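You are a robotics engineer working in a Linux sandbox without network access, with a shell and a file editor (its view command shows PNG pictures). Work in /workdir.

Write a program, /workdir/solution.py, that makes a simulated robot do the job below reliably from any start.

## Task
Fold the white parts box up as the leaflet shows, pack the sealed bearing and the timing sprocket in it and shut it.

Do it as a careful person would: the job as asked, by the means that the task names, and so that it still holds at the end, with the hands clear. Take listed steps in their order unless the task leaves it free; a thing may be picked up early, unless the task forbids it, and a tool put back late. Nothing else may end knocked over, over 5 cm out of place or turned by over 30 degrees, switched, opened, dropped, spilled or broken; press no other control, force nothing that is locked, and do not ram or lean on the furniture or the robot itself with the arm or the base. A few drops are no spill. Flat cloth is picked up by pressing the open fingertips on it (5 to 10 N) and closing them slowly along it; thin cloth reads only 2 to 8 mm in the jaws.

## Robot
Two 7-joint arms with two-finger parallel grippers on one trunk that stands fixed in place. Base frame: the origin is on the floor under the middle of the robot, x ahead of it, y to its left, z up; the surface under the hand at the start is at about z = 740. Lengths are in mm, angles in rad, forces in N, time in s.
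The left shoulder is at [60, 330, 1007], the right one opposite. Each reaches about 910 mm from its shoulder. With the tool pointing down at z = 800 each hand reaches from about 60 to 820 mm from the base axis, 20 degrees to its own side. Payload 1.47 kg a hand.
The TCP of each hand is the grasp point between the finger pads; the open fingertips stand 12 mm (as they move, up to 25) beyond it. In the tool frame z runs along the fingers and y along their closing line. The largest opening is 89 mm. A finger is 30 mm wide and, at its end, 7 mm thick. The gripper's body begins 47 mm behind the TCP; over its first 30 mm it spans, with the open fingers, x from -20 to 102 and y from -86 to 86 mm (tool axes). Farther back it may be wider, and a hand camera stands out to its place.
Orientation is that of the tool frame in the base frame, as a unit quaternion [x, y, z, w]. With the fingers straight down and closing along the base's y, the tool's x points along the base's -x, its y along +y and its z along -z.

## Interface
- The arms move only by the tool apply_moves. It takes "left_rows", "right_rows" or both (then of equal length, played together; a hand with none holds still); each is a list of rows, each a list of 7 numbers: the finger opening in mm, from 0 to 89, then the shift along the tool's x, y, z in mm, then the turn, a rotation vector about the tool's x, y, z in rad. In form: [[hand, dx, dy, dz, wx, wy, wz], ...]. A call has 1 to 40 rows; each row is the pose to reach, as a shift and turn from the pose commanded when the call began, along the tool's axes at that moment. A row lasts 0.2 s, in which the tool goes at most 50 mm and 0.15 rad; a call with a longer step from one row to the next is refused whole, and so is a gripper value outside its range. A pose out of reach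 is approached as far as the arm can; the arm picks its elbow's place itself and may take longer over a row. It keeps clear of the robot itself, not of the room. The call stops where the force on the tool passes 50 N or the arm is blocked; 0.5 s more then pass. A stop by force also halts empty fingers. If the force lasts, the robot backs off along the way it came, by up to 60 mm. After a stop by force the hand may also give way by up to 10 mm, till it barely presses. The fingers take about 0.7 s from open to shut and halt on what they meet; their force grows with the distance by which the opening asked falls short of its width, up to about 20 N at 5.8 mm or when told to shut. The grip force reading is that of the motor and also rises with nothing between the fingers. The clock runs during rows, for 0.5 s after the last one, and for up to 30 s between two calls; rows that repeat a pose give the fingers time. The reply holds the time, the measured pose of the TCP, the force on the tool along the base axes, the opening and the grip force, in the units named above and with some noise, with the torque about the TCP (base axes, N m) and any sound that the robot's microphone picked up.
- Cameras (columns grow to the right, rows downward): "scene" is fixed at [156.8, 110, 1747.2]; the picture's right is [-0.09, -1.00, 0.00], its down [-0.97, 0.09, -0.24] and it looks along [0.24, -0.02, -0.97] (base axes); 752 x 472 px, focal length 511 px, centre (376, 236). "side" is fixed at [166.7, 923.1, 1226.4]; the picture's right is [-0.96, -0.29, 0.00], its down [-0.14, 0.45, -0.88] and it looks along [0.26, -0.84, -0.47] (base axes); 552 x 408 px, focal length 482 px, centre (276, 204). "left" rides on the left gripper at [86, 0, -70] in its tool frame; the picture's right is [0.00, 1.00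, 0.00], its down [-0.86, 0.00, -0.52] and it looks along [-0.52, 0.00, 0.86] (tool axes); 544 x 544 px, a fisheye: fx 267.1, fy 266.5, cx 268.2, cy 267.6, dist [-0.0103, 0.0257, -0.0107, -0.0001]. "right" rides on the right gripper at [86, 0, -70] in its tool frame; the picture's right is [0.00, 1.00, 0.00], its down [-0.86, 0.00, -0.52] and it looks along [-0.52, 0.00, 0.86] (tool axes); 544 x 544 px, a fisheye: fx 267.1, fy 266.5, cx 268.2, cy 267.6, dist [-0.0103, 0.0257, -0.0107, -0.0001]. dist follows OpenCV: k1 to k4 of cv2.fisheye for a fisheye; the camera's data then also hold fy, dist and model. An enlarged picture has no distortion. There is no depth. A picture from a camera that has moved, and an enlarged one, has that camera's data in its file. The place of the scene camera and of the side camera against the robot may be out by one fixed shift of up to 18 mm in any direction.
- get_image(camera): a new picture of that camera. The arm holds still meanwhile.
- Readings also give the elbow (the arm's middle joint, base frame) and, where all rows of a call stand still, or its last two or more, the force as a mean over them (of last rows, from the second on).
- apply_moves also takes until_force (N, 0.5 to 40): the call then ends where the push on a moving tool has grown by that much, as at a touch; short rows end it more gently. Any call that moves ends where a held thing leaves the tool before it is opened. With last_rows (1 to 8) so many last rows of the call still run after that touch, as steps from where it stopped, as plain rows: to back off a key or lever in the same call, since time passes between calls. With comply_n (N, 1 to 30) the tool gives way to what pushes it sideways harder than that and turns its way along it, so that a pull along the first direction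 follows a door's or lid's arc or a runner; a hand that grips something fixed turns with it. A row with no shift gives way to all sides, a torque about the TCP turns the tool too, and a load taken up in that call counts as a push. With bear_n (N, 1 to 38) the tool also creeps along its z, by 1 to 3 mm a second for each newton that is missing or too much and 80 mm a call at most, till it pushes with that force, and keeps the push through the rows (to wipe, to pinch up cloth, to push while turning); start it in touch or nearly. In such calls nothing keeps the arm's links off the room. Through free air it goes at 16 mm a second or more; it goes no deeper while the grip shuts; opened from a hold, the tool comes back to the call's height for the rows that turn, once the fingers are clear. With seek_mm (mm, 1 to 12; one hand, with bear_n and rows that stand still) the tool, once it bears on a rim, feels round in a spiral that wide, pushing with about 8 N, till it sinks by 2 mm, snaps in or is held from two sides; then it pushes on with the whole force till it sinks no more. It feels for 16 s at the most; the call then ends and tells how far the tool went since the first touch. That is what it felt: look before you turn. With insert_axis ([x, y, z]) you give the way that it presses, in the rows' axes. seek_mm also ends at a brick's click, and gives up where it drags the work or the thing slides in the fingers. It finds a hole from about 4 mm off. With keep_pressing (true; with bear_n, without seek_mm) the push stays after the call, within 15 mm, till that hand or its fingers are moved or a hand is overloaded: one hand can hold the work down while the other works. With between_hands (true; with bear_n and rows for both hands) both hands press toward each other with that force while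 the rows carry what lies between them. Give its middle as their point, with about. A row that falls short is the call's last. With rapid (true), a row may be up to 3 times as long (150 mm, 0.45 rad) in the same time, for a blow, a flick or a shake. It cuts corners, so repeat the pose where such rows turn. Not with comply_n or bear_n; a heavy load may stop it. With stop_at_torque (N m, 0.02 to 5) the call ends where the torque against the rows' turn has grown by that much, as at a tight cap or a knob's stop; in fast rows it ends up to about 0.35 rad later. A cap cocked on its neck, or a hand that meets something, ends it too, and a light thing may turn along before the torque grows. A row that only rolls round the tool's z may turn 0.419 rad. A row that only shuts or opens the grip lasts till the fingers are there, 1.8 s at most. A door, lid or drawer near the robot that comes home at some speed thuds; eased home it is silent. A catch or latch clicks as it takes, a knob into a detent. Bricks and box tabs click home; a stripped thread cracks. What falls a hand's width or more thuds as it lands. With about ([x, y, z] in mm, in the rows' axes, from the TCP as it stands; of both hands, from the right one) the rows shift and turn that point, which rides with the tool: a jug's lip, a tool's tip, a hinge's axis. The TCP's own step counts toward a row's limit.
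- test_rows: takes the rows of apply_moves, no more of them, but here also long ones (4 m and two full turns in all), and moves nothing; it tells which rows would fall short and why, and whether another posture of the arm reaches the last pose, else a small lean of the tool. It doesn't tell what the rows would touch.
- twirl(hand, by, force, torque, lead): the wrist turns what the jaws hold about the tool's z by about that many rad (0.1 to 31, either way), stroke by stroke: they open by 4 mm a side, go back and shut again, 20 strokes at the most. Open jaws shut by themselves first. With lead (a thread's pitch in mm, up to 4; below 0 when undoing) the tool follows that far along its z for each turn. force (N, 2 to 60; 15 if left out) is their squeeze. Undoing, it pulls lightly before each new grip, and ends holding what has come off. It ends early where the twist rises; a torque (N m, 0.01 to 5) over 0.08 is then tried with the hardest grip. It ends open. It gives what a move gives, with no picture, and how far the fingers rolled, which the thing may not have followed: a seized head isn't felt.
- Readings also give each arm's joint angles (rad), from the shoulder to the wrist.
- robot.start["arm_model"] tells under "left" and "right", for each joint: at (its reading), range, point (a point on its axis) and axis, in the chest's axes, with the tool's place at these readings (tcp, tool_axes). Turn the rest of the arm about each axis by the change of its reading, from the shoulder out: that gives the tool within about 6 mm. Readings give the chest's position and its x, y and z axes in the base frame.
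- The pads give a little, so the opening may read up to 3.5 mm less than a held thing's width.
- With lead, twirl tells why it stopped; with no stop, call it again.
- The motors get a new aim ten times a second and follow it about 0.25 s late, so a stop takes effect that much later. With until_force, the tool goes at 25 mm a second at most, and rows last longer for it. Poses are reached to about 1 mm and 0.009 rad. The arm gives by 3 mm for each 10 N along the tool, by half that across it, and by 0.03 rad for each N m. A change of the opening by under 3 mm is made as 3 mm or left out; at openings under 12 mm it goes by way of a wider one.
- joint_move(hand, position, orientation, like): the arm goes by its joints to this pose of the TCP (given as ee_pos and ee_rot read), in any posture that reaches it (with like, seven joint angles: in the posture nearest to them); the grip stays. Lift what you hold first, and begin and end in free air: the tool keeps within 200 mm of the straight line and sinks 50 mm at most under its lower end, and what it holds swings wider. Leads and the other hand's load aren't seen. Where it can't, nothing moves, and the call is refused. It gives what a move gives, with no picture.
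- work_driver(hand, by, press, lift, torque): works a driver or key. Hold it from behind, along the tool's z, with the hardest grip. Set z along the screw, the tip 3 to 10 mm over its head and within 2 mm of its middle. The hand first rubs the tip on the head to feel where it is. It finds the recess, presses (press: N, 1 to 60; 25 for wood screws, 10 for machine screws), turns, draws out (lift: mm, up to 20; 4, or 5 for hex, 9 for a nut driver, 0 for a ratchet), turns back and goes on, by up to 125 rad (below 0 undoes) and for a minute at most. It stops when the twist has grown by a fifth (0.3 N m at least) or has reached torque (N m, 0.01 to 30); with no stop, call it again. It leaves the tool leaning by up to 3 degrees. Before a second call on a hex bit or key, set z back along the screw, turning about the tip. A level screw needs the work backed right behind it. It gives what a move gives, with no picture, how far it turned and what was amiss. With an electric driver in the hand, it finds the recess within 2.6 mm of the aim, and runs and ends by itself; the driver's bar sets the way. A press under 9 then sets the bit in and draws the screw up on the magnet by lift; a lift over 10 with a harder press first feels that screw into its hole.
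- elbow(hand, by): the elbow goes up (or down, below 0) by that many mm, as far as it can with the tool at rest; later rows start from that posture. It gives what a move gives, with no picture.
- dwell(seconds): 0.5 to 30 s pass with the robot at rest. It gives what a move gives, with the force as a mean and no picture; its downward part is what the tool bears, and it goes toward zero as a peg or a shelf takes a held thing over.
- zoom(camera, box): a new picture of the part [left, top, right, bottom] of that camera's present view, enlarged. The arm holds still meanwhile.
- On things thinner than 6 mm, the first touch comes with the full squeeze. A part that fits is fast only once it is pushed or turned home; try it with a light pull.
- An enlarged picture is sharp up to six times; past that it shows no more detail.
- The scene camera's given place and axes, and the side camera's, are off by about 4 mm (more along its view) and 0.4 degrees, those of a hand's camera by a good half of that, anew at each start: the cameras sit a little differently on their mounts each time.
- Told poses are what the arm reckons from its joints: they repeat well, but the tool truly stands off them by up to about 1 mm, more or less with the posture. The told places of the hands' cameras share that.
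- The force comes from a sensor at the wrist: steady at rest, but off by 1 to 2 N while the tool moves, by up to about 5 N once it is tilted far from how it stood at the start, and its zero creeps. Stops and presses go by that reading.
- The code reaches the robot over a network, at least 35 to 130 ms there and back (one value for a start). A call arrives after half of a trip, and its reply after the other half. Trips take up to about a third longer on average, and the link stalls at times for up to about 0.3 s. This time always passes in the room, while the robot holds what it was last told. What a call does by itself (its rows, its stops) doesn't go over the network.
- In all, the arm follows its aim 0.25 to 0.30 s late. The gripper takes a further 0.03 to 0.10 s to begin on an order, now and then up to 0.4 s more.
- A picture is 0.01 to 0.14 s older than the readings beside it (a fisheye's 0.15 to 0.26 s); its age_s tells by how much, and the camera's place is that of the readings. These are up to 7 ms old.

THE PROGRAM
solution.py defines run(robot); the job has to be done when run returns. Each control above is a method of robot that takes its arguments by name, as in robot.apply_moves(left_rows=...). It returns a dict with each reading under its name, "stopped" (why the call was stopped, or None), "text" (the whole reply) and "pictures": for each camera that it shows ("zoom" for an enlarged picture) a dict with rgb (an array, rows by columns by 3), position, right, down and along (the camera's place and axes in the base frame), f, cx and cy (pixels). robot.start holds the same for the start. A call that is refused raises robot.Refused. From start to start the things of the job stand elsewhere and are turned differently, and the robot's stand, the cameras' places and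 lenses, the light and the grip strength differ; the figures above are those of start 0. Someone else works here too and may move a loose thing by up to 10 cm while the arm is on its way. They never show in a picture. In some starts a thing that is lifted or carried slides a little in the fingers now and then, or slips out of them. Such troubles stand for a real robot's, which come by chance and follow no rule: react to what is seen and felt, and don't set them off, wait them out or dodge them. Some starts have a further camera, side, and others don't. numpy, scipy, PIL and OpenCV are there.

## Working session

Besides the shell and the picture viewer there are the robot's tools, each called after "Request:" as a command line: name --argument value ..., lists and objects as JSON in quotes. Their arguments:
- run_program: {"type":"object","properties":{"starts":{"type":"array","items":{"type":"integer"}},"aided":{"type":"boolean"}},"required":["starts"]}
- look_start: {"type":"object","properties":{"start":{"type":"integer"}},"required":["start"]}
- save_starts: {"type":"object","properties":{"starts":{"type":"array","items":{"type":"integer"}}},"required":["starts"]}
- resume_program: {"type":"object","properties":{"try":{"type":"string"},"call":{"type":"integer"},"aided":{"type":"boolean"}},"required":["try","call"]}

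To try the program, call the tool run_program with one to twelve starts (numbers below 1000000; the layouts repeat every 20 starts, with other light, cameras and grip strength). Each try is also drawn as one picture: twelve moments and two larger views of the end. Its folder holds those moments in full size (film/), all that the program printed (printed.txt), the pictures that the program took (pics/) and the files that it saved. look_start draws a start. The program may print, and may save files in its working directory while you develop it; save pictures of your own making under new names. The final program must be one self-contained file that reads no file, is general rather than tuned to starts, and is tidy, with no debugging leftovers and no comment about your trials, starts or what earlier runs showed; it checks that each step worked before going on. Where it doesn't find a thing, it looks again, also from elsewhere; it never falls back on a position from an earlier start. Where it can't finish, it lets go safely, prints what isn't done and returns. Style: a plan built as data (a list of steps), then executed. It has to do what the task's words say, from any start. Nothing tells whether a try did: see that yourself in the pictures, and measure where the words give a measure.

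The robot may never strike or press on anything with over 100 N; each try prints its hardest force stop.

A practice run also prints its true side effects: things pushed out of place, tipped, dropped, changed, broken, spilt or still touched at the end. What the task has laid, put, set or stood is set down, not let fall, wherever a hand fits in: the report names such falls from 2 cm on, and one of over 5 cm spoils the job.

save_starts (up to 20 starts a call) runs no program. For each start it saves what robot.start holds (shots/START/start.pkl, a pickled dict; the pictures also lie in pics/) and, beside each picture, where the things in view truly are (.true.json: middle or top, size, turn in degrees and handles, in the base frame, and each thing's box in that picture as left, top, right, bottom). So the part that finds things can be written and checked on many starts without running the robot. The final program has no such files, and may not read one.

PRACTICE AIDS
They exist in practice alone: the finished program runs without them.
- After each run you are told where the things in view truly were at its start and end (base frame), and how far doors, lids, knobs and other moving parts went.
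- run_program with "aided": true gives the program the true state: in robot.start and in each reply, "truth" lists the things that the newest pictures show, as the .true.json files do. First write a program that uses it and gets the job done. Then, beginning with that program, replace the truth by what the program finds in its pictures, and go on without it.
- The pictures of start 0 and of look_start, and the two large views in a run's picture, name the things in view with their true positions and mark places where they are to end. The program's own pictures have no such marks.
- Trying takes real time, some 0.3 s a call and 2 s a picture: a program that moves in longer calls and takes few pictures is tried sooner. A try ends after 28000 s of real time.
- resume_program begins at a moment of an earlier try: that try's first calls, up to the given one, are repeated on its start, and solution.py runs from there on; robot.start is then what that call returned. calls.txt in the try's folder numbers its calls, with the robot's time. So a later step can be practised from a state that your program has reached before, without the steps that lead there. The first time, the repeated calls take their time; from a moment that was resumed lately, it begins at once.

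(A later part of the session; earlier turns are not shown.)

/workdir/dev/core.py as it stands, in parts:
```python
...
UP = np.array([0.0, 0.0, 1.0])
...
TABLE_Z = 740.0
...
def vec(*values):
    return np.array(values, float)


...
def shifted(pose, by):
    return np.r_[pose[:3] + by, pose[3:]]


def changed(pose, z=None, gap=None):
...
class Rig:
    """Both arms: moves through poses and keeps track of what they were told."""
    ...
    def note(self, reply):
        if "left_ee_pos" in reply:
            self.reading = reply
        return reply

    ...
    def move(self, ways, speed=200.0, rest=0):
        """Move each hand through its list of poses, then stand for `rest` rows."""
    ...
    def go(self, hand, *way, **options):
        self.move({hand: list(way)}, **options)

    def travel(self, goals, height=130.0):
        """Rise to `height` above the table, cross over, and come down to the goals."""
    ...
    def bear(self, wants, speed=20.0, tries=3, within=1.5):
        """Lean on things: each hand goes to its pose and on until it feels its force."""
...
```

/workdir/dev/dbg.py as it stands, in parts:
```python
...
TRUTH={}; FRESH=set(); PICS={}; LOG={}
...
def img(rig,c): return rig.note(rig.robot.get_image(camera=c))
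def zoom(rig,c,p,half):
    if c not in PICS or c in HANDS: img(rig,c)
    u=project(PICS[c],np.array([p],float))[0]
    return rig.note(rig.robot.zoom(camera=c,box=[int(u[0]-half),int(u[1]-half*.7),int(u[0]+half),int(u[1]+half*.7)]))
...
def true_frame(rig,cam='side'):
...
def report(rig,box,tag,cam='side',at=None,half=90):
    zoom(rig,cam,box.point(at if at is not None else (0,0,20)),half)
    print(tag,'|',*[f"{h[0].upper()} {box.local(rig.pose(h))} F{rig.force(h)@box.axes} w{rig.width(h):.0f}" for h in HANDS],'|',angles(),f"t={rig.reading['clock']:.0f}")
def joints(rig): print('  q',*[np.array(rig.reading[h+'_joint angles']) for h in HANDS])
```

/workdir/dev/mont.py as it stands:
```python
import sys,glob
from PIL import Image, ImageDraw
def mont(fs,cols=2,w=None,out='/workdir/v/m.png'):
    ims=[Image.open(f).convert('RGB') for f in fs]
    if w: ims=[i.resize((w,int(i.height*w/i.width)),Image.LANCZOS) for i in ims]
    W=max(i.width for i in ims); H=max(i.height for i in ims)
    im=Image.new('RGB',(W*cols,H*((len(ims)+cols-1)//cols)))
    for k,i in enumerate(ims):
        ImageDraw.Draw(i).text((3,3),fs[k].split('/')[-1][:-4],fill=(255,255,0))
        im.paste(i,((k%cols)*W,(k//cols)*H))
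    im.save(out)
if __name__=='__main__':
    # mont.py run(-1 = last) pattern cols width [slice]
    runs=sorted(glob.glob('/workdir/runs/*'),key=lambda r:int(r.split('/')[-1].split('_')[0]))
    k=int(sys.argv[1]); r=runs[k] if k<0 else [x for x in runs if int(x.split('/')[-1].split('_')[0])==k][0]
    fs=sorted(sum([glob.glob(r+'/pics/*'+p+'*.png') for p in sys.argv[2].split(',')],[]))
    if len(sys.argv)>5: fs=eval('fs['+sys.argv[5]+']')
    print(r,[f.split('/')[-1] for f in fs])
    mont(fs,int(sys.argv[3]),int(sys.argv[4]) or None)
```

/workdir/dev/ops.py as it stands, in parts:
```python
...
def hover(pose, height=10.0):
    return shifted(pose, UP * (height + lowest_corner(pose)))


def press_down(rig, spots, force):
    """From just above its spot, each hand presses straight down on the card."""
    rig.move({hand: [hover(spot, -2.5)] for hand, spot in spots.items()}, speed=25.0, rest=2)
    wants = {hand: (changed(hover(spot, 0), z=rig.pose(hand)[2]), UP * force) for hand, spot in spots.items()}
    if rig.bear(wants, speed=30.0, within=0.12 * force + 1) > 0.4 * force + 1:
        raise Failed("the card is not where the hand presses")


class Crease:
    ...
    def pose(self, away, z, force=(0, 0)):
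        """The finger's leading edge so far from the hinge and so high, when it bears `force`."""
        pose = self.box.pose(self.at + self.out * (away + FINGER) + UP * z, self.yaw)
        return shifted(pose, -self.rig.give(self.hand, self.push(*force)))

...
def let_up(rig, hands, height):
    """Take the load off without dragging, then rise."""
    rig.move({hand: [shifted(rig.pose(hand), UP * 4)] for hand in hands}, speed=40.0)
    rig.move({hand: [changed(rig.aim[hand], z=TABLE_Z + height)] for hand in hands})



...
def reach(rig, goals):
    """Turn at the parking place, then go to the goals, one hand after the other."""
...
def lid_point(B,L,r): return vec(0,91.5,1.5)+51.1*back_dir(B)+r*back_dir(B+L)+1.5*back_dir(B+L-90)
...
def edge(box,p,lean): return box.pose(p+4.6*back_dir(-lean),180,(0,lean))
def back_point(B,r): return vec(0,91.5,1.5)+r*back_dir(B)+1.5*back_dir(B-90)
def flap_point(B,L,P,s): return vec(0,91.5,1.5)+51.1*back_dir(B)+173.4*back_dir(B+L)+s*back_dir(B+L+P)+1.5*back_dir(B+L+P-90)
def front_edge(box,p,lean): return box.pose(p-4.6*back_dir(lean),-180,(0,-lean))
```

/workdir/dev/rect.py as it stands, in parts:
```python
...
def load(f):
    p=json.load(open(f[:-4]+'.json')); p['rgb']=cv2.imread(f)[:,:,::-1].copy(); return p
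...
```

```bash
cd /workdir/dev; cat > x17.py <<'EOF'
ONLY='B L W- P T'.split()
def run(robot):
    rig=Rig(robot)
    box=true_frame(rig,'scene')
    rep=lambda t:report(rig,box,t,cam='scene',at=(0,60,50),half=110)
    spot=box.pose((0,-10,3),-180,(0,-10))
    reach(rig,{'right':hover(spot),'left':edge(box,vec(0,356,10),50)})
    press_down(rig,{'right':spot},24)
    def arc(d,r): return edge(box,lid_point(0,d,r),50)
    rig.go('left',arc(2.8,180),speed=40,rest=2)
    rig.go('left',*[arc(d,180) for d in range(5,61,5)],speed=80,rest=2); rep('60')
    rig.go('left',*[arc(d,180) for d in range(55,9,-5)],arc(8,158),speed=120,rest=2); rep('in')
    rig.go('left',*[arc(d,158) for d in range(10,86,5)],speed=110,rest=2); rep('85')
    rig.go('left',edge(box,lid_point(0,85,60),50),edge(box,lid_point(0,80,10),50),speed=80,rest=2); rep('low')
    def p1(b): return edge(box,lid_point(b,80-b*.4,9),50)
    rig.go('left',*map(p1,np.arange(5,56,5)),speed=30,rest=2); rep(55)
    rig.go('left',p1(40),p1(25),edge(box,back_point(15,51)+vec(0,16,-3),50),speed=50,rest=2); rep('low')
    let_up(rig,['right'],80)
    box=true_frame(rig,'scene')
    stop=front_edge(box,vec(0,-93,42),58)
    rig.travel({'right':shifted(stop,vec(0,-12,0))},height=80)
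    rig.go('right',stop,speed=40,rest=2); rep('stop'); joints(rig)
    for b in (35,60,88):
        rig.go('left',edge(box,back_point(b-20,47),50),edge(box,back_point(b,44),50),speed=30,rest=2); rep(b)
    rig.go('left',*[edge(box,back_point(b,44),50) for b in (75,60,45,30)],speed=50,rest=2); rep('rest')
    rig.go('right',shifted(rig.aim['right'],vec(0,-12,0)))
    for name,x in (('sealed bearing',-35),('timing sprocket',35)):
        img(rig,'scene')
        c=TRUTH[name]['centre']
        g=vec(c[0],c[1],TABLE_Z+2,0,0,0,76)
        reach(rig,{'right':g})
        rig.go('right',changed(g,gap=40),rest=3)
        box=true_frame(rig,'scene')
        p=box.pose((x,-15,5),0,gap=40)
        rig.travel({'right':shifted(p,UP*8)},height=90)
        rig.go('right',p,speed=20,rest=2)
        rig.go('right',changed(p,gap=62),rest=3); rig.go('right',changed(rig.aim['right'],z=840))
    box=true_frame(rig,'scene')
    stop=front_edge(box,vec(0,-93,42),58)
    reach(rig,{'right':shifted(stop,vec(0,-12,0))})
    rig.go('right',stop,speed=40,rest=2); rep('stop'); joints(rig)
EOF
./mk -r 44 338 core.py dbg.py ops.py x17.py
```

```text
/workdir/runs/044_start7 call 338 535.1 state 535.1
```

Request:
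resume_program --try "044_start7" --call 338 --aided true

```text
start 7: the program ran to its end; ended at 654 s after 81 calls; force stops 0; side effects: parts carton front is still touched; parts carton lid is still touched; picture: runs/047_start7/film.png
truly, at the start (base frame, mm): white parts box middle [490.0, 57.0, 741.0], turned 1.0 degrees; sealed bearing middle [323.0, -253.0, 749.0], turned -153.0 degrees; white parts box inside top [489.0, 59.0, 743.0], turned 1.0 degrees; timing sprocket middle [423.0, -283.0, 750.0], turned 103.0 degrees; white parts box back wall middle [487.0, 174.0, 741.0], turned to -0.0 degrees (shut 90.0, open 0.0); white parts box left side middle [377.0, 54.0, 741.0], turned to 0.0 degrees (shut 90.0, open 0.0); white parts box left back ear middle [375.0, 171.0, 741.0], turned to 0.0 degrees (shut 90.0, open 0.0); white parts box right side middle [602.0, 60.0, 741.0], turned to 0.0 degrees (shut 90.0, open 0.0); white parts box right back ear middle [598.0, 176.0, 741.0], turned to 0.0 degrees (shut 90.0, open 0.0); white parts box front wall middle [493.0, -60.0, 741.0], turned to -0.0 degrees (shut 90.0, open 0.0); white parts box lid middle [484.0, 286.0, 741.0], turned to 0.0 degrees (shut 90.0, open 0.0); white parts box left front ear middle [381.0, -64.0, 741.0], turned to -0.0 degrees (shut 90.0, open 0.0); white parts box left lid wing middle [382.0, 287.0, 741.0], turned to 0.0 degrees (shut 90.0, open 0.0); white parts box wall top middle [493.0, -89.0, 741.0], turned to -0.0 degrees (shut 90.0, open 0.0); white parts box right front ear middle [605.0, -58.0, 741.0], turned to -0.0 degrees (shut 90.0, open 0.0); white parts box right lid wing middle [585.0, 292.0, 741.0], turned to 0.0 degrees (shut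 90.0, open 0.0)
truly, at the end (base frame, mm): white parts box middle [446.0, -25.0, 741.0], turned 2.0 degrees; sealed bearing middle [412.0, -37.0, 752.0], turned -150.0 degrees; white parts box inside top [446.0, -23.0, 743.0], turned 2.0 degrees; timing sprocket middle [481.0, -38.0, 753.0], turned 105.0 degrees; white parts box wall top middle [449.0, -113.0, 793.0], turned to 87.0 degrees (shut 90.0, open 0.0); white parts box front wall middle [449.0, -116.0, 767.0], turned to 89.5 degrees (shut 90.0, open 0.0); white parts box inner wall middle [449.0, -109.0, 768.0], turned to 92.2 degrees (shut 90.0, open 0.0); white parts box lid middle [440.0, 153.0, 839.0], turned to 39.1 degrees (shut 90.0, open 0.0); white parts box left front ear middle [391.0, -115.0, 768.0], turned to 89.6 degrees (shut 90.0, open 0.0); white parts box back wall middle [442.0, 90.0, 752.0], turned to 23.9 degrees (shut 90.0, open 0.0); white parts box right back ear middle [501.0, 66.0, 767.0], turned to 89.3 degrees (shut 90.0, open 0.0); white parts box left back ear middle [385.0, 62.0, 767.0], turned to 90.0 degrees (shut 90.0, open 0.0); white parts box right lid wing middle [522.0, 139.0, 851.0], turned to 91.9 degrees (shut 90.0, open 0.0); white parts box left lid wing middle [359.0, 134.0, 851.0], turned to 91.2 degrees (shut 90.0, open 0.0); white parts box right side middle [533.0, -22.0, 767.0], turned to 89.0 degrees (shut 90.0, open 0.0); white parts box left side middle [359.0, -28.0, 767.0], turned to 89.0 degrees (shut 90.0, open 0.0)
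truly, parts that move: white parts box back wall turns from 90 (shut) to 0 (open) degrees: -0 at the start, -0 to 54.5 on the way, 23.9 at the end; white parts box left side turns from 90 (shut) to 0 (open) degrees: 0 at the start, 0 to 89 on the way, 89 at the end; white parts box left back ear turns from 90 (shut) to 0 (open) degrees: 0 at the start, 0 to 90.2 on the way, 90 at the end; white parts box right side turns from 90 (shut) to 0 (open) degrees: 0 at the start, 0 to 89 on the way, 89 at the end; white parts box right back ear turns from 90 (shut) to 0 (open) degrees: 0 at the start, 0 to 89.3 on the way, 89.3 at the end; white parts box front wall turns from 90 (shut) to 0 (open) degrees: -0 at the start, -0 to 90.5 on the way, 89.5 at the end; white parts box lid turns from 90 (shut) to 0 (open) degrees: 0 at the start, 0 to 71.7 on the way, 39.1 at the end; white parts box left front ear turns from 90 (shut) to 0 (open) degrees: -0 at the start, -0 to 89.6 on the way, 89.6 at the end
60 | L [ -1.1 237.7 152.8] F[-0.2  2.3  2.5] w0 R [ -0.5 -10.7   2.8] F[ 3.1  0.9 20.1] w0 | T=87 B=4 L=52 W-=91 P=75 box[448.0, 6.0, 741.0],1.0,t0 t=563
in | L [ -1.5 302.8  17.3] F[-0.1  0.   0.5] w0 R [ -0.6 -10.7   2.8] F[ 3.   1.1 20. ] w0 | T=87 B?4 L=19 W-=91 P=60 box[448.0, 6.0, 741.0],1.0,t0 t=566
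85 | L [ -1.1 161.1 154.2] F[ 0.4  0.7 -0.1] w0 R [ -0.6 -10.7   2.8] F[ 2.9  0.8 20.1] w0 | T=87 B?4 L=71 W-=91 P=60 box[448.0, 6.0, 741.0],1.0,t0 t=571
low | L [ -1.9 150.2   6.3] F[-0.1  2.7  1.1] w0 R [ -0.7 -10.8   2.8] F[ 2.9  0.7 20.2] w0 | T=87 B=3 L=72 W-=91 P?60 box[448.0, 6.0, 741.0],1.0,t0 t=574
55 | L [ -1.8 122.7  46.6] F[-0.   2.9  0.7] w0 R [ -0.7 -10.8   2.8] F[ 2.9  0.5 20.3] w0 | T=87 B=54 L=50 W-=91 P?60 box[448.0, 6.0, 741.0],1.0,t0 t=577
low | L [ -1.1 160.6   5.6] F[ 0.2 -0.   0.3] w0 R [ -0.7 -10.8   2.8] F[ 2.7  0.7 20.2] w0 | T=87 B=23 L=38 W-=91 P?60 box[448.0, 6.0, 741.0],1.0,t0 t=580
stop | L [  0.  162.5   5.7] F[0.3 0.2 0.1] w0 R [ -0.  -95.1  38.7] F[ 0.1 -0.3  0.4] w0 | T=87 B=23 L=38 W-=91 P?59 box[447.0, 7.0, 741.0],1.0,t0 t=587
  q [ 0.5  0.4 -0.5  2.4  1.4  1.1 -1.1] [-0.1  0.4  0.2  2.4  1.4  0.9 -1.1]
35 | L [ -1.2 131.7  20.7] F[ 0.3  0.8 -0.1] w0 R [  0.1 -95.4  38.9] F[ 0.1 -1.3  0.5] w0 | T=87 B=36 L=41 W-=91 P=59 box[447.0, 9.0, 746.0],1.0,t3 t=590
60 | L [ -1.7 118.3  33.8] F[ 0.2  1.9 -0.1] w0 R [ -0.  -95.8  38.7] F[-0.  -2.4  0. ] w0 | T=87 B=39 L=42 W-=91 P=59 box[446.0, 11.0, 756.0],1.0,t9 t=591
88 | L [ -0.4 101.7  40.9] F[0.3 7.  0.2] w0 R [  1.3 -99.7  38.1] F[-0.5 -7.3 -0.7] w0 | T=87 B=43 L=44 W-=91 P=59 box[448.0, 9.0, 765.0],1.0,t15 t=593
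rest | L [ -1.4 133.6  17.7] F[ 0.4 -0.1  0.1] w0 R [  0.4 -95.4  38.3] F[-0.4 -0.4  0.4] w0 | T=87 B=31 L=44 W-=91 P=59 box[447.0, 10.0, 749.0],1.0,t5 t=596
stop | L [  2.7 164.7  17.6] F[ 0.   0.1 -0.1] w0 R [  0.4 -95.9  38.4] F[ 0.1 -1.7 -0.5] w0 | T=87 B=24 L=39 W-=91 P?59 box[446.0, -25.0, 741.0],2.0,t0 t=654
  q [ 0.6  0.4 -0.5  2.4  1.4  1.  -1.1] [ 0.3  0.4 -0.3  2.4  1.4  1.1 -1.1]
```

```bash
cd /workdir/dev; cat > x17.py <<'EOF'
ONLY='B L W- P'.split()
def run(robot):
    rig=Rig(robot)
    box=true_frame(rig,'scene')
    rep=lambda t:report(rig,box,t,cam='scene',at=(0,30,50),half=100)
    spot=box.pose((0,-36,3),-270,(0,-18))
    reach(rig,{'right':hover(spot),'left':edge(box,vec(0,356,10),50)})
    press_down(rig,{'right':spot},24)
    def arc(d,r): return edge(box,lid_point(0,d,r),50)
    rig.go('left',arc(2.8,180),speed=40)
    rig.go('left',*[arc(d,180) for d in range(5,61,5)],speed=80)
    rig.go('left',*[arc(d,180) for d in range(55,9,-5)],arc(8,158),speed=120)
    rig.go('left',*[arc(d,158) for d in range(10,86,5)],speed=110)
    rig.go('left',edge(box,lid_point(0,85,60),50),edge(box,lid_point(0,80,10),50),speed=80,rest=2); rep('low')
    def p1(b): return edge(box,lid_point(b,80-b*.4,9),50)
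    rig.go('left',*map(p1,np.arange(5,51,5)),speed=30,rest=2); rep(50)
    rig.go('left',*[edge(box,back_point(b,46),50) for b in (50,60,70,82)],speed=30,rest=2); rep(82)
    rig.go('left',*[edge(box,back_point(b,46),50) for b in (70,55,40)],edge(box,back_point(30,51)+vec(0,12,-3),50),speed=50,rest=2); rep('rest')
    let_up(rig,['right'],80)
    for name,x in (('sealed bearing',-35),('timing sprocket',35)):
        img(rig,'scene')
        c=TRUTH[name]['centre']
        g=vec(c[0],c[1],TABLE_Z+2,0,0,0,76)
        reach(rig,{'right':g})
        rig.go('right',changed(g,gap=40),rest=3)
        box=true_frame(rig,'scene')
        p=box.pose((x,-5,5),0,gap=40)
        rig.travel({'right':shifted(p,UP*8)},height=90)
        rig.go('right',p,speed=20,rest=2)
        rig.go('right',changed(p,gap=62),rest=3); rig.go('right',changed(rig.aim['right'],z=840))
    box=true_frame(rig,'scene')
    stop=front_edge(box,vec(0,-94,42),58)
    reach(rig,{'right':shifted(stop,vec(0,-12,0))})
    rig.go('right',stop,speed=40,rest=2); rep('stop')
    def p2(b,l,r,lean): return edge(box,lid_point(b,l,r),lean)
    rig.go('left',p2(33,40,25,50),p2(45,45,25,50),p2(60,50,25,50),speed=40,rest=2); rep(60)
    rig.go('left',p2(75,55,25,50),p2(87,58,25,45),speed=40,rest=2); rep(87)
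    rig.go('left',p2(87,66,60,30),speed=40,rest=2); rep(66)
    def f(l,p,s=22): return front_edge(box,flap_point(88,l,p,s),45)
    rig.go('right',shifted(stop,vec(0,-40,0)),shifted(f(58,55),vec(0,-40,0)),f(58,55),speed=80)
    rig.go('right',f(70,62),speed=30,rest=2); rep('flap')
    rig.go('left',p2(87,40,60,30),edge(box,vec(0,112,85),50),edge(box,vec(0,108,40),50),speed=80)
    rig.go('left',edge(box,back_point(88,40),50),speed=30,rest=2); rep('behind')
    for l,p in ((71,80),(72,102),(79,100)):
        rig.go('right',f(l,p),speed=30,rest=2); rep((l,p))
    rig.go('right',shifted(rig.aim['right'],vec(0,-20,10)),speed=40,rest=2); rep('off')
EOF
./mk -r 44 338 core.py dbg.py ops.py x17.py
```

```text
/workdir/runs/044_start7 call 338 535.1 state 535.1
```

Request:
resume_program --try "044_start7" --call 338 --aided true

```text
start 7: the program ran to its end; ended at 672 s after 86 calls; force stops 0; side effects: parts carton flap is still touched; picture: runs/048_start7/film.png
truly, at the start (base frame, mm): white parts box middle [490.0, 57.0, 741.0], turned 1.0 degrees; sealed bearing middle [323.0, -253.0, 749.0], turned -153.0 degrees; white parts box inside top [489.0, 59.0, 743.0], turned 1.0 degrees; timing sprocket middle [423.0, -283.0, 750.0], turned 103.0 degrees; white parts box back wall middle [487.0, 174.0, 741.0], turned to -0.0 degrees (shut 90.0, open 0.0); white parts box left side middle [377.0, 54.0, 741.0], turned to 0.0 degrees (shut 90.0, open 0.0); white parts box left back ear middle [375.0, 171.0, 741.0], turned to 0.0 degrees (shut 90.0, open 0.0); white parts box right side middle [602.0, 60.0, 741.0], turned to 0.0 degrees (shut 90.0, open 0.0); white parts box right back ear middle [598.0, 176.0, 741.0], turned to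 0.0 degrees (shut 90.0, open 0.0); white parts box front wall middle [493.0, -60.0, 741.0], turned to -0.0 degrees (shut 90.0, open 0.0); white parts box lid middle [484.0, 286.0, 741.0], turned to 0.0 degrees (shut 90.0, open 0.0); white parts box left front ear middle [381.0, -64.0, 741.0], turned to -0.0 degrees (shut 90.0, open 0.0); white parts box left lid wing middle [382.0, 287.0, 741.0], turned to 0.0 degrees (shut 90.0, open 0.0); white parts box wall top middle [493.0, -89.0, 741.0], turned to -0.0 degrees (shut 90.0, open 0.0); white parts box right front ear middle [605.0, -58.0, 741.0], turned to -0.0 degrees (shut 90.0, open 0.0); white parts box right lid wing middle [585.0, 292.0, 741.0], turned to 0.0 degrees (shut 90.0, open 0.0)
truly, at the end (base frame, mm): white parts box middle [447.0, -6.0, 741.0], turned 2.0 degrees; sealed bearing middle [412.0, -10.0, 752.0], turned -151.0 degrees; white parts box inside top [447.0, -4.0, 743.0], turned 2.0 degrees; timing sprocket middle [481.0, -9.0, 753.0], turned 105.0 degrees; white parts box lid flap middle [449.0, -90.0, 830.0], turned to 67.0 degrees (shut 90.0, open 0.0); white parts box back wall middle [444.0, 87.0, 767.0], turned to 87.5 degrees (shut 90.0, open 0.0); white parts box wall top middle [449.0, -94.0, 793.0], turned to 87.1 degrees (shut 90.0, open 0.0); white parts box left back ear middle [386.0, 81.0, 767.0], turned to 90.3 degrees (shut 90.0, open 0.0); white parts box front wall middle [449.0, -97.0, 767.0], turned to 89.4 degrees (shut 90.0, open 0.0); white parts box right back ear middle [503.0, 84.0, 767.0], turned to 90.1 degrees (shut 90.0, open 0.0); white parts box inner wall middle [449.0, -90.0, 768.0], turned to 92.1 degrees (shut 90.0, open 0.0); white parts box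 left front ear middle [392.0, -96.0, 768.0], turned to 89.6 degrees (shut 90.0, open 0.0); white parts box lid middle [446.0, 6.0, 819.0], turned to 74.4 degrees (shut 90.0, open 0.0); white parts box left lid wing middle [365.0, -6.0, 801.0], turned to 89.7 degrees (shut 90.0, open 0.0); white parts box right lid wing middle [528.0, -1.0, 801.0], turned to 91.0 degrees (shut 90.0, open 0.0); white parts box left side middle [360.0, -8.0, 767.0], turned to 89.0 degrees (shut 90.0, open 0.0)
truly, parts that move: white parts box back wall turns from 90 (shut) to 0 (open) degrees: -0 at the start, -0 to 89.9 on the way, 87.5 at the end; white parts box left side turns from 90 (shut) to 0 (open) degrees: 0 at the start, 0 to 89 on the way, 89 at the end; white parts box left back ear turns from 90 (shut) to 0 (open) degrees: 0 at the start, 0 to 97.9 on the way, 90.3 at the end; white parts box right side turns from 90 (shut) to 0 (open) degrees: 0 at the start, 0 to 89 on the way, 89 at the end; white parts box right back ear turns from 90 (shut) to 0 (open) degrees: 0 at the start, 0 to 98.8 on the way, 90.1 at the end; white parts box front wall turns from 90 (shut) to 0 (open) degrees: -0 at the start, -0 to 89.5 on the way, 89.4 at the end; white parts box lid turns from 90 (shut) to 0 (open) degrees: 0 at the start, 0 to 80.2 on the way, 74.4 at the end; white parts box left front ear turns from 90 (shut) to 0 (open) degrees: -0 at the start, -0 to 89.6 on the way, 89.6 at the end
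low | L [ -1.3 151.7   6.2] F[-0.4  5.1  1.8] w0 R [  0.1 -36.6   7. ] F[ 2.6  1.6 21. ] w0 | B=1 L=74 W-=91 P?60 box[448.0, 7.0, 741.0],1.0,t0 t=573
50 | L [ -1.6 127.6  44.2] F[0.3 3.5 0.8] w0 R [  0.1 -36.6   7. ] F[ 2.6  1.6 21. ] w0 | B=48 L=58 W-=91 P?60 box[448.0, 7.0, 741.0],1.0,t0 t=576
82 | L [  0.9 110.5  51.1] F[-7.1 16.6 23.8] w0 R [ -0.2 -39.7   7. ] F[ 1.1 -3.3 22.4] w0 | B=62 L=60 W-=90 P?60 box[449.0, 3.0, 741.0],0.0,t0 t=579
rest | L [ -1.3 151.7  18.1] F[-0.  -0.2 -0.3] w0 R [ -0.1 -39.8   7. ] F[ 0.5 -3.4 23.2] w0 | B=27 L=40 W-=90 P?60 box[449.0, 3.0, 741.0],0.0,t0 t=581
stop | L [  2.8 163.5  18.1] F[-0.4 -0.2 -0.2] w0 R [ -0.4 -96.7  37.8] F[ 0.1 -0.1 -0.8] w0 | B=25 L=38 W-=90 P?59 box[447.0, -4.0, 741.0],2.0,t0 t=648
60 | L [ -0.9 113.2  64.6] F[-1.   1.4  0. ] w0 R [ -0.3 -96.7  37.9] F[ 0.3 -0.1 -0.4] w0 | B=59 L=54 W-=90 P?59 box[447.0, -4.0, 741.0],2.0,t0 t=652
87 | L [-0.9 78.  64.3] F[0.2 0.9 1.5] w0 R [ -0.3 -96.7  37.9] F[ 0.2 -0.4 -0.3] w0 | B=88 L=63 W-=90 P=59 box[447.0, -4.0, 741.0],2.0,t0 t=654
66 | L [-1.7 45.8 77.7] F[-1.5  0.3  0.4] w0 R [ -0.3 -96.7  38. ] F[ 0.3 -0.4 -0.4] w0 | B=90 L=64 W-=90 P=59 box[447.0, -4.0, 741.0],2.0,t0 t=656
flap | L [-1.5 46.  77.4] F[-1.   0.  -0.4] w0 R [  0.2 -88.1 100.5] F[-0.1  0.1  0.1] w0 | B=87 L=72 W-=90 P=59 box[447.0, -4.0, 741.0],2.0,t0 t=662
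behind | L [-1.3 98.  36.5] F[-0.5  1.6 -1.3] w0 R [  0.3 -88.4 100.8] F[-0.  -0.4  0. ] w0 | B=88 L=70 W-=90 P=63 box[447.0, -4.0, 741.0],2.0,t0 t=666
(71, 80) | L [-1.3 98.2 36.6] F[-0.8  2.2 -1.2] w0 R [  0.3 -84.8  92.9] F[ 1.  -1.7  0.7] w0 | B=88 L=72 W-=90 P=77 box[447.0, -4.0, 741.0],2.0,t0 t=667
(72, 102) | L [-1.3 98.8 36.4] F[-1.1  3.3 -1. ] w0 R [  0.3 -78.4  86.6] F[ 1.2 -2.4  0.9] w0 | B=87 L=74 W-=90 P=98 box[447.0, -4.0, 741.0],2.0,t0 t=669
(79, 100) | L [-1.3 98.5 36.5] F[-0.7  3.  -0.9] w0 R [  0.4 -82.   66.4] F[ 0.6 -2.3  0.4] w0 | B=87 L=80 W-=90 P=98 box[447.0, -4.0, 741.0],2.0,t0 t=670
off | L [-1.4 97.3 36.7] F[-0.4  0.3 -0.3] w0 R [  -0.6 -100.8   76. ] F[0.2 0.1 0.5] w0 | B=88 L=74 W-=90 P=67 box[447.0, -6.0, 741.0],2.0,t0 t=672
```

```bash
cd /workdir/dev; tail -5 ../runs/048_start7/calls.txt; cat > x18.py <<'EOF'
ONLY='B L W- W+ P'.split()
def run(robot):
    rig=Rig(robot)
    box=true_frame(rig,'scene')
    rep=lambda t:report(rig,box,t,cam='scene',at=(0,0,40),half=65)
    rig.go('right',changed(rig.aim['right'],z=TABLE_Z+60),speed=30)
    rig.go('right',shifted(rig.aim['right'],vec(0,-15,0)),speed=50,rest=2); rep('off')
    rig.note(robot.dwell(seconds=4)); rep('wait')
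    top=lambda y,z:box.pose((0,y,z),-180,(0,-30))
    rig.go('right',top(-100,100),top(-62,100),speed=100)
    rig.go('right',top(-66,54),speed=40,rest=2); rep('down')
    rig.bear({'right':(top(-66,55),UP*8)}); rep('pressed')
    rig.note(robot.dwell(seconds=8))
    rig.go('right',top(-66,90),speed=30,rest=2); rep('released')
    rig.go('left',shifted(rig.aim['left'],vec(0,25,0)),speed=30,rest=2); rep('free')
    rig.move({h:[shifted(rig.aim[h],vec(0,100*s,100))] for h,s in (('left',1),('right',-1))})
    for i in range(2):
        rig.note(robot.dwell(seconds=20)); rep('later'); print(TRUTH['lid']['now'],TRUTH['back wall']['now'])
EOF
./mk -r 48 422 core.py dbg.py ops.py x18.py
```

```text
420 668.7 s zoom
421 670.5 s apply_moves
422 670.6 s zoom
423 672.2 s apply_moves
424 672.2 s zoom
/workdir/runs/048_start7 call 422 670.6 state 670.5
```

Request:
resume_program --try "048_start7" --call 422 --aided true

```text
start 7: the program ran to its end; ended at 742 s after 23 calls; force stops 0; side effects: none; picture: runs/049_start7/film.png
truly, at the start (base frame, mm): white parts box middle [490.0, 57.0, 741.0], turned 1.0 degrees; sealed bearing middle [323.0, -253.0, 749.0], turned -153.0 degrees; white parts box inside top [489.0, 59.0, 743.0], turned 1.0 degrees; timing sprocket middle [423.0, -283.0, 750.0], turned 103.0 degrees; white parts box back wall middle [487.0, 174.0, 741.0], turned to -0.0 degrees (shut 90.0, open 0.0); white parts box left side middle [377.0, 54.0, 741.0], turned to 0.0 degrees (shut 90.0, open 0.0); white parts box left back ear middle [375.0, 171.0, 741.0], turned to 0.0 degrees (shut 90.0, open 0.0); white parts box right side middle [602.0, 60.0, 741.0], turned to 0.0 degrees (shut 90.0, open 0.0); white parts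 box right back ear middle [598.0, 176.0, 741.0], turned to 0.0 degrees (shut 90.0, open 0.0); white parts box front wall middle [493.0, -60.0, 741.0], turned to -0.0 degrees (shut 90.0, open 0.0); white parts box lid middle [484.0, 286.0, 741.0], turned to 0.0 degrees (shut 90.0, open 0.0); white parts box left front ear middle [381.0, -64.0, 741.0], turned to -0.0 degrees (shut 90.0, open 0.0); white parts box left lid wing middle [382.0, 287.0, 741.0], turned to 0.0 degrees (shut 90.0, open 0.0); white parts box wall top middle [493.0, -89.0, 741.0], turned to -0.0 degrees (shut 90.0, open 0.0); white parts box right front ear middle [605.0, -58.0, 741.0], turned to -0.0 degrees (shut 90.0, open 0.0); white parts box right lid wing middle [585.0, 292.0, 741.0], turned to 0.0 degrees (shut 90.0, open 0.0)
truly, at the end (base frame, mm): white parts box middle [447.0, -6.0, 741.0], turned 2.0 degrees; sealed bearing middle [412.0, -10.0, 752.0], turned -151.0 degrees; white parts box inside top [447.0, -4.0, 743.0], turned 2.0 degrees; timing sprocket middle [481.0, -9.0, 753.0], turned 105.0 degrees; white parts box wall top middle [449.0, -94.0, 793.0], turned to 87.1 degrees (shut 90.0, open 0.0); white parts box back wall middle [444.0, 87.0, 767.0], turned to 87.7 degrees (shut 90.0, open 0.0); white parts box front wall middle [449.0, -98.0, 767.0], turned to 89.5 degrees (shut 90.0, open 0.0); white parts box inner wall middle [449.0, -91.0, 768.0], turned to 92.1 degrees (shut 90.0, open 0.0); white parts box right back ear middle [502.0, 84.0, 767.0], turned to 89.7 degrees (shut 90.0, open 0.0); white parts box left back ear middle [386.0, 81.0, 767.0], turned to 89.7 degrees (shut 90.0, open 0.0); white parts box lid flap middle [449.0, -86.0, 765.0], turned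 to 85.3 degrees (shut 90.0, open 0.0); white parts box lid middle [447.0, 1.0, 789.0], turned to 94.5 degrees (shut 90.0, open 0.0); white parts box left side middle [360.0, -8.0, 767.0], turned to 89.6 degrees (shut 90.0, open 0.0); white parts box left lid wing middle [365.0, -4.0, 769.0], turned to 89.7 degrees (shut 90.0, open 0.0); white parts box right side middle [533.0, -3.0, 767.0], turned to 89.6 degrees (shut 90.0, open 0.0); white parts box right lid wing middle [528.0, 1.0, 769.0], turned to 91.0 degrees (shut 90.0, open 0.0)
truly, parts that move: white parts box back wall turns from 90 (shut) to 0 (open) degrees: -0 at the start, -0 to 89.9 on the way, 87.7 at the end; white parts box left side turns from 90 (shut) to 0 (open) degrees: 0 at the start, 0 to 89.6 on the way, 89.6 at the end; white parts box left back ear turns from 90 (shut) to 0 (open) degrees: 0 at the start, 0 to 97.9 on the way, 89.7 at the end; white parts box right side turns from 90 (shut) to 0 (open) degrees: 0 at the start, 0 to 89.6 on the way, 89.6 at the end; white parts box right back ear turns from 90 (shut) to 0 (open) degrees: 0 at the start, 0 to 98.8 on the way, 89.7 at the end; white parts box front wall turns from 90 (shut) to 0 (open) degrees: -0 at the start, -0 to 89.5 on the way, 89.5 at the end; white parts box lid turns from 90 (shut) to 0 (open) degrees: 0 at the start, 0 to 94.5 on the way, 94.5 at the end; white parts box left front ear turns from 90 (shut) to 0 (open) degrees: -0 at the start, -0 to 89.6 on the way, 89.6 at the end
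off | L [-1.2 97.5 36.7] F[-0.7  0.5  0.1] w0 R [ -0.1 -96.7  59.3] F[ 0.2  0.1 -0.1] w0 | B=87 L=82 W-=90 W+=91 P=92 box[447.0, -6.0, 741.0],2.0,t0 t=673
wait | L [-1.2 97.7 36.6] F[-0.5  0.7 -0.1] w0 R [ -0.1 -96.5  59.4] F[ 0.2 -0.  -0.1] w0 | B=87 L=82 W-=90 W+=91 P=92 box[447.0, -6.0, 741.0],2.0,t0 t=678
down | L [-1.2 97.6 36.5] F[-0.4  0.  -0.1] w0 R [  0.5 -65.8  53.8] F[-0.2  0.4  0.6] w0 | B=88 L=93 W-=90 W+=91 P=87 box[447.0, -6.0, 741.0],2.0,t0 t=682
pressed | L [-1.3 97.6 36.5] F[-0.5  0.  -0.1] w0 R [ -4.  -67.   49.2] F[2.3 1.6 5. ] w0 | B=88 L=94 W-=90 W+=91 P=85 box[447.0, -6.0, 741.0],2.0,t0 t=686
released | L [-1.2 97.5 36.5] F[-0.3 -0.1 -0.2] w0 R [  0.4 -65.5  89.4] F[ 0.   0.  -0.2] w0 | B=88 L=94 W-=90 W+=91 P=85 box[447.0, -6.0, 741.0],2.0,t0 t=697
free | L [ -0.7 122.2  36.3] F[-0.  -0.3 -0.4] w0 R [  0.3 -65.4  89.3] F[ 0.   0.  -0.2] w0 | B=88 L=94 W-=90 W+=91 P=85 box[447.0, -6.0, 741.0],2.0,t0 t=699
later | L [  2.6 222.2 136.7] F[ 0.1 -0.5 -0.7] w0 R [  -3.1 -166.   189.2] F[ 0.3 -0.   0.2] w0 | B=88 L=94 W-=90 W+=91 P=85 box[447.0, -6.0, 741.0],2.0,t0 t=721
94.5 87.7
later | L [  2.6 222.2 136.7] F[ 0.1 -0.4 -0.4] w0 R [  -3.1 -166.   189.2] F[ 0.2 -0.   0.2] w0 | B=88 L=94 W-=90 W+=91 P=85 box[447.0, -6.0, 741.0],2.0,t0 t=742
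94.5 87.7
```

```bash
cd /workdir; python3 dev/mont.py 49 zoom 2 700 '[1,-1]' 2>/dev/null || python3 - <<'EOF'
import sys,glob; sys.path.insert(0,'/workdir/dev')
from mont import mont
fs=sorted(glob.glob('/workdir/runs/049*/pics/*zoom.png')); mont([fs[1],fs[-1]],2,700)
EOF
```

```text
(no output)
```

View /workdir/v/m.png

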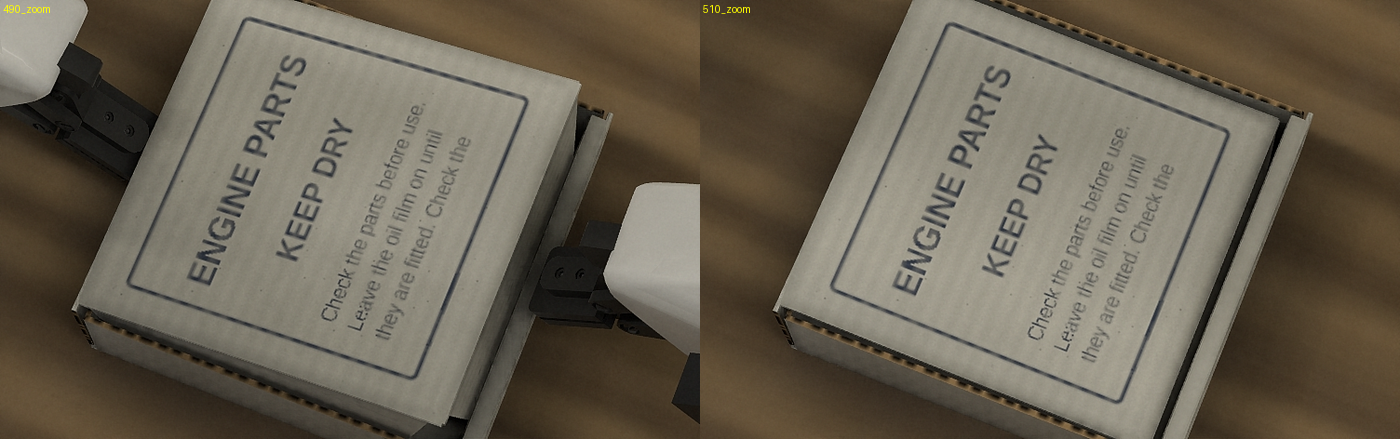

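```bash
cd /workdir; ls shots | tr '\n' ' '; ls shots/3 shots/3/pics; python3 - <<'EOF'
import sys,glob,json; sys.path.insert(0,'/workdir/dev')
from mont import mont
fs=[glob.glob(f'/workdir/shots/{i}/pics/*left.png')[0] for i in range(20)]
mont(fs,5,320,out='/workdir/v/m.png')
for i in range(20):
    T={}
    for f in glob.glob(f'/workdir/shots/{i}/pics/*.true.json'):
        d=json.load(open(f)); d=d['things'] if isinstance(d,dict) else d
        for t in d: T[t['name']]=t
    b=T['white parts box']
    print(i,b['centre'],b['yaw'],b.get('size'),[ (T[n]['centre'],T[n].get('size')) if n in T else None for n in ('sealed bearing','timing sprocket')],[(n,T[n]['centre'],T[n].get('yaw')) for n in T if 'box' not in n and n not in ('sealed bearing','timing sprocket')])
EOF
```

```text
0 1 10 11 12 13 14 15 16 17 18 19 2 3 4 5 6 7 8 9 shots/3:
pics
start.pkl

shots/3/pics:
000_left.json
000_left.png
000_left.true.json
000_right.json
000_right.png
000_right.true.json
000_scene.json
000_scene.png
000_scene.true.json
000_side.json
000_side.png
000_side.true.json
0 [485.0, 130.0, 741.0] 24.0 [173.0, 183.0, 3.0] [([465.0, -147.0, 749.0], [50.0, 50.0, 18.0]), ([294.0, -72.0, 750.0], [49.0, 49.0, 20.0])] []
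1 [394.0, 214.0, 741.0] 22.0 [173.0, 183.0, 3.0] [([283.0, -21.0, 749.0], [50.0, 50.0, 18.0]), ([432.0, -149.0, 750.0], [49.0, 49.0, 20.0])] [('leaflet', [719.0, 174.0, 873.0], -101.0)]
2 [522.0, -58.0, 741.0] 9.0 [173.0, 183.0, 3.0] [([656.0, -306.0, 749.0], [50.0, 50.0, 18.0]), ([668.0, -232.0, 750.0], [49.0, 49.0, 20.0])] []
3 [470.0, 31.0, 741.0] 22.0 [173.0, 183.0, 3.0] [([275.0, -210.0, 749.0], [50.0, 50.0, 18.0]), ([545.0, -210.0, 750.0], [49.0, 49.0, 20.0])] []
4 [394.0, 109.0, 741.0] -4.0 [173.0, 183.0, 3.0] [([436.0, -235.0, 749.0], [50.0, 50.0, 18.0]), ([522.0, -245.0, 750.0], [49.0, 49.0, 20.0])] [('leaflet', [789.0, 228.0, 873.0], -78.0)]
5 [463.0, 173.0, 741.0] -4.0 [173.0, 183.0, 3.0] [([432.0, -228.0, 749.0], [50.0, 50.0, 18.0]), ([561.0, -124.0, 750.0], [49.0, 49.0, 20.0])] []
6 [498.0, 159.0, 741.0] 5.0 [173.0, 183.0, 3.0] [([505.0, -143.0, 749.0], [50.0, 50.0, 18.0]), ([593.0, -74.0, 750.0], [49.0, 49.0, 20.0])] []
7 [490.0, 57.0, 741.0] 1.0 [173.0, 183.0, 3.0] [([323.0, -253.0, 749.0], [50.0, 50.0, 18.0]), ([423.0, -283.0, 750.0], [49.0, 49.0, 20.0])] []
8 [466.0, 94.0, 741.0] 30.0 [173.0, 183.0, 3.0] [([449.0, -127.0, 749.0], [50.0, 50.0, 18.0]), ([681.0, -139.0, 750.0], [49.0, 49.0, 20.0])] [('leaflet', [807.0, 268.0, 873.0], -81.0)]
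9 [423.0, 107.0, 741.0] 28.0 [173.0, 183.0, 3.0] [([372.0, -219.0, 749.0], [50.0, 50.0, 18.0]), ([550.0, -269.0, 750.0], [49.0, 49.0, 20.0])] [('leaflet', [804.0, 167.0, 873.0], -77.0)]
10 [578.0, -23.0, 741.0] 21.0 [173.0, 183.0, 3.0] [([474.0, -251.0, 749.0], [50.0, 50.0, 18.0]), ([670.0, -269.0, 750.0], [49.0, 49.0, 20.0])] []
11 [494.0, 223.0, 741.0] 9.0 [173.0, 183.0, 3.0] [([436.0, -96.0, 749.0], [50.0, 50.0, 18.0]), ([531.0, -137.0, 750.0], [49.0, 49.0, 20.0])] []
12 [514.0, 125.0, 741.0] -18.0 [173.0, 183.0, 3.0] [([635.0, -197.0, 749.0], [50.0, 50.0, 18.0]), ([471.0, -218.0, 750.0], [49.0, 49.0, 20.0])] []
13 [535.0, 61.0, 741.0] -21.0 [173.0, 183.0, 3.0] [([541.0, -216.0, 749.0], [50.0, 50.0, 18.0]), ([730.0, -181.0, 750.0], [49.0, 49.0, 20.0])] []
14 [386.0, 69.0, 741.0] 8.0 [173.0, 183.0, 3.0] [([290.0, -230.0, 749.0], [50.0, 50.0, 18.0]), ([499.0, -281.0, 750.0], [49.0, 49.0, 20.0])] [('leaflet', [644.0, 175.0, 873.0], -91.0)]
15 [406.0, 133.0, 741.0] -5.0 [173.0, 183.0, 3.0] [([494.0, -111.0, 749.0], [50.0, 50.0, 18.0]), ([576.0, -114.0, 750.0], [49.0, 49.0, 20.0])] []
16 [564.0, 100.0, 741.0] -2.0 [173.0, 183.0, 3.0] [([410.0, -139.0, 749.0], [50.0, 50.0, 18.0]), ([536.0, -243.0, 750.0], [49.0, 49.0, 20.0])] []
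17 [504.0, 113.0, 741.0] -19.0 [173.0, 183.0, 3.0] [([416.0, -100.0, 749.0], [50.0, 50.0, 18.0]), ([602.0, -87.0, 750.0], [49.0, 49.0, 20.0])] [('leaflet', [830.0, 259.0, 873.0], -89.0)]
18 [508.0, 129.0, 741.0] -11.0 [173.0, 183.0, 3.0] [([589.0, -173.0, 749.0], [50.0, 50.0, 18.0]), ([460.0, -121.0, 750.0], [49.0, 49.0, 20.0])] []
19 [501.0, 184.0, 741.0] 40.0 [173.0, 183.0, 3.0] [([444.0, -61.0, 749.0], [50.0, 50.0, 18.0]), ([652.0, -184.0, 750.0], [49.0, 49.0, 20.0])] []
```

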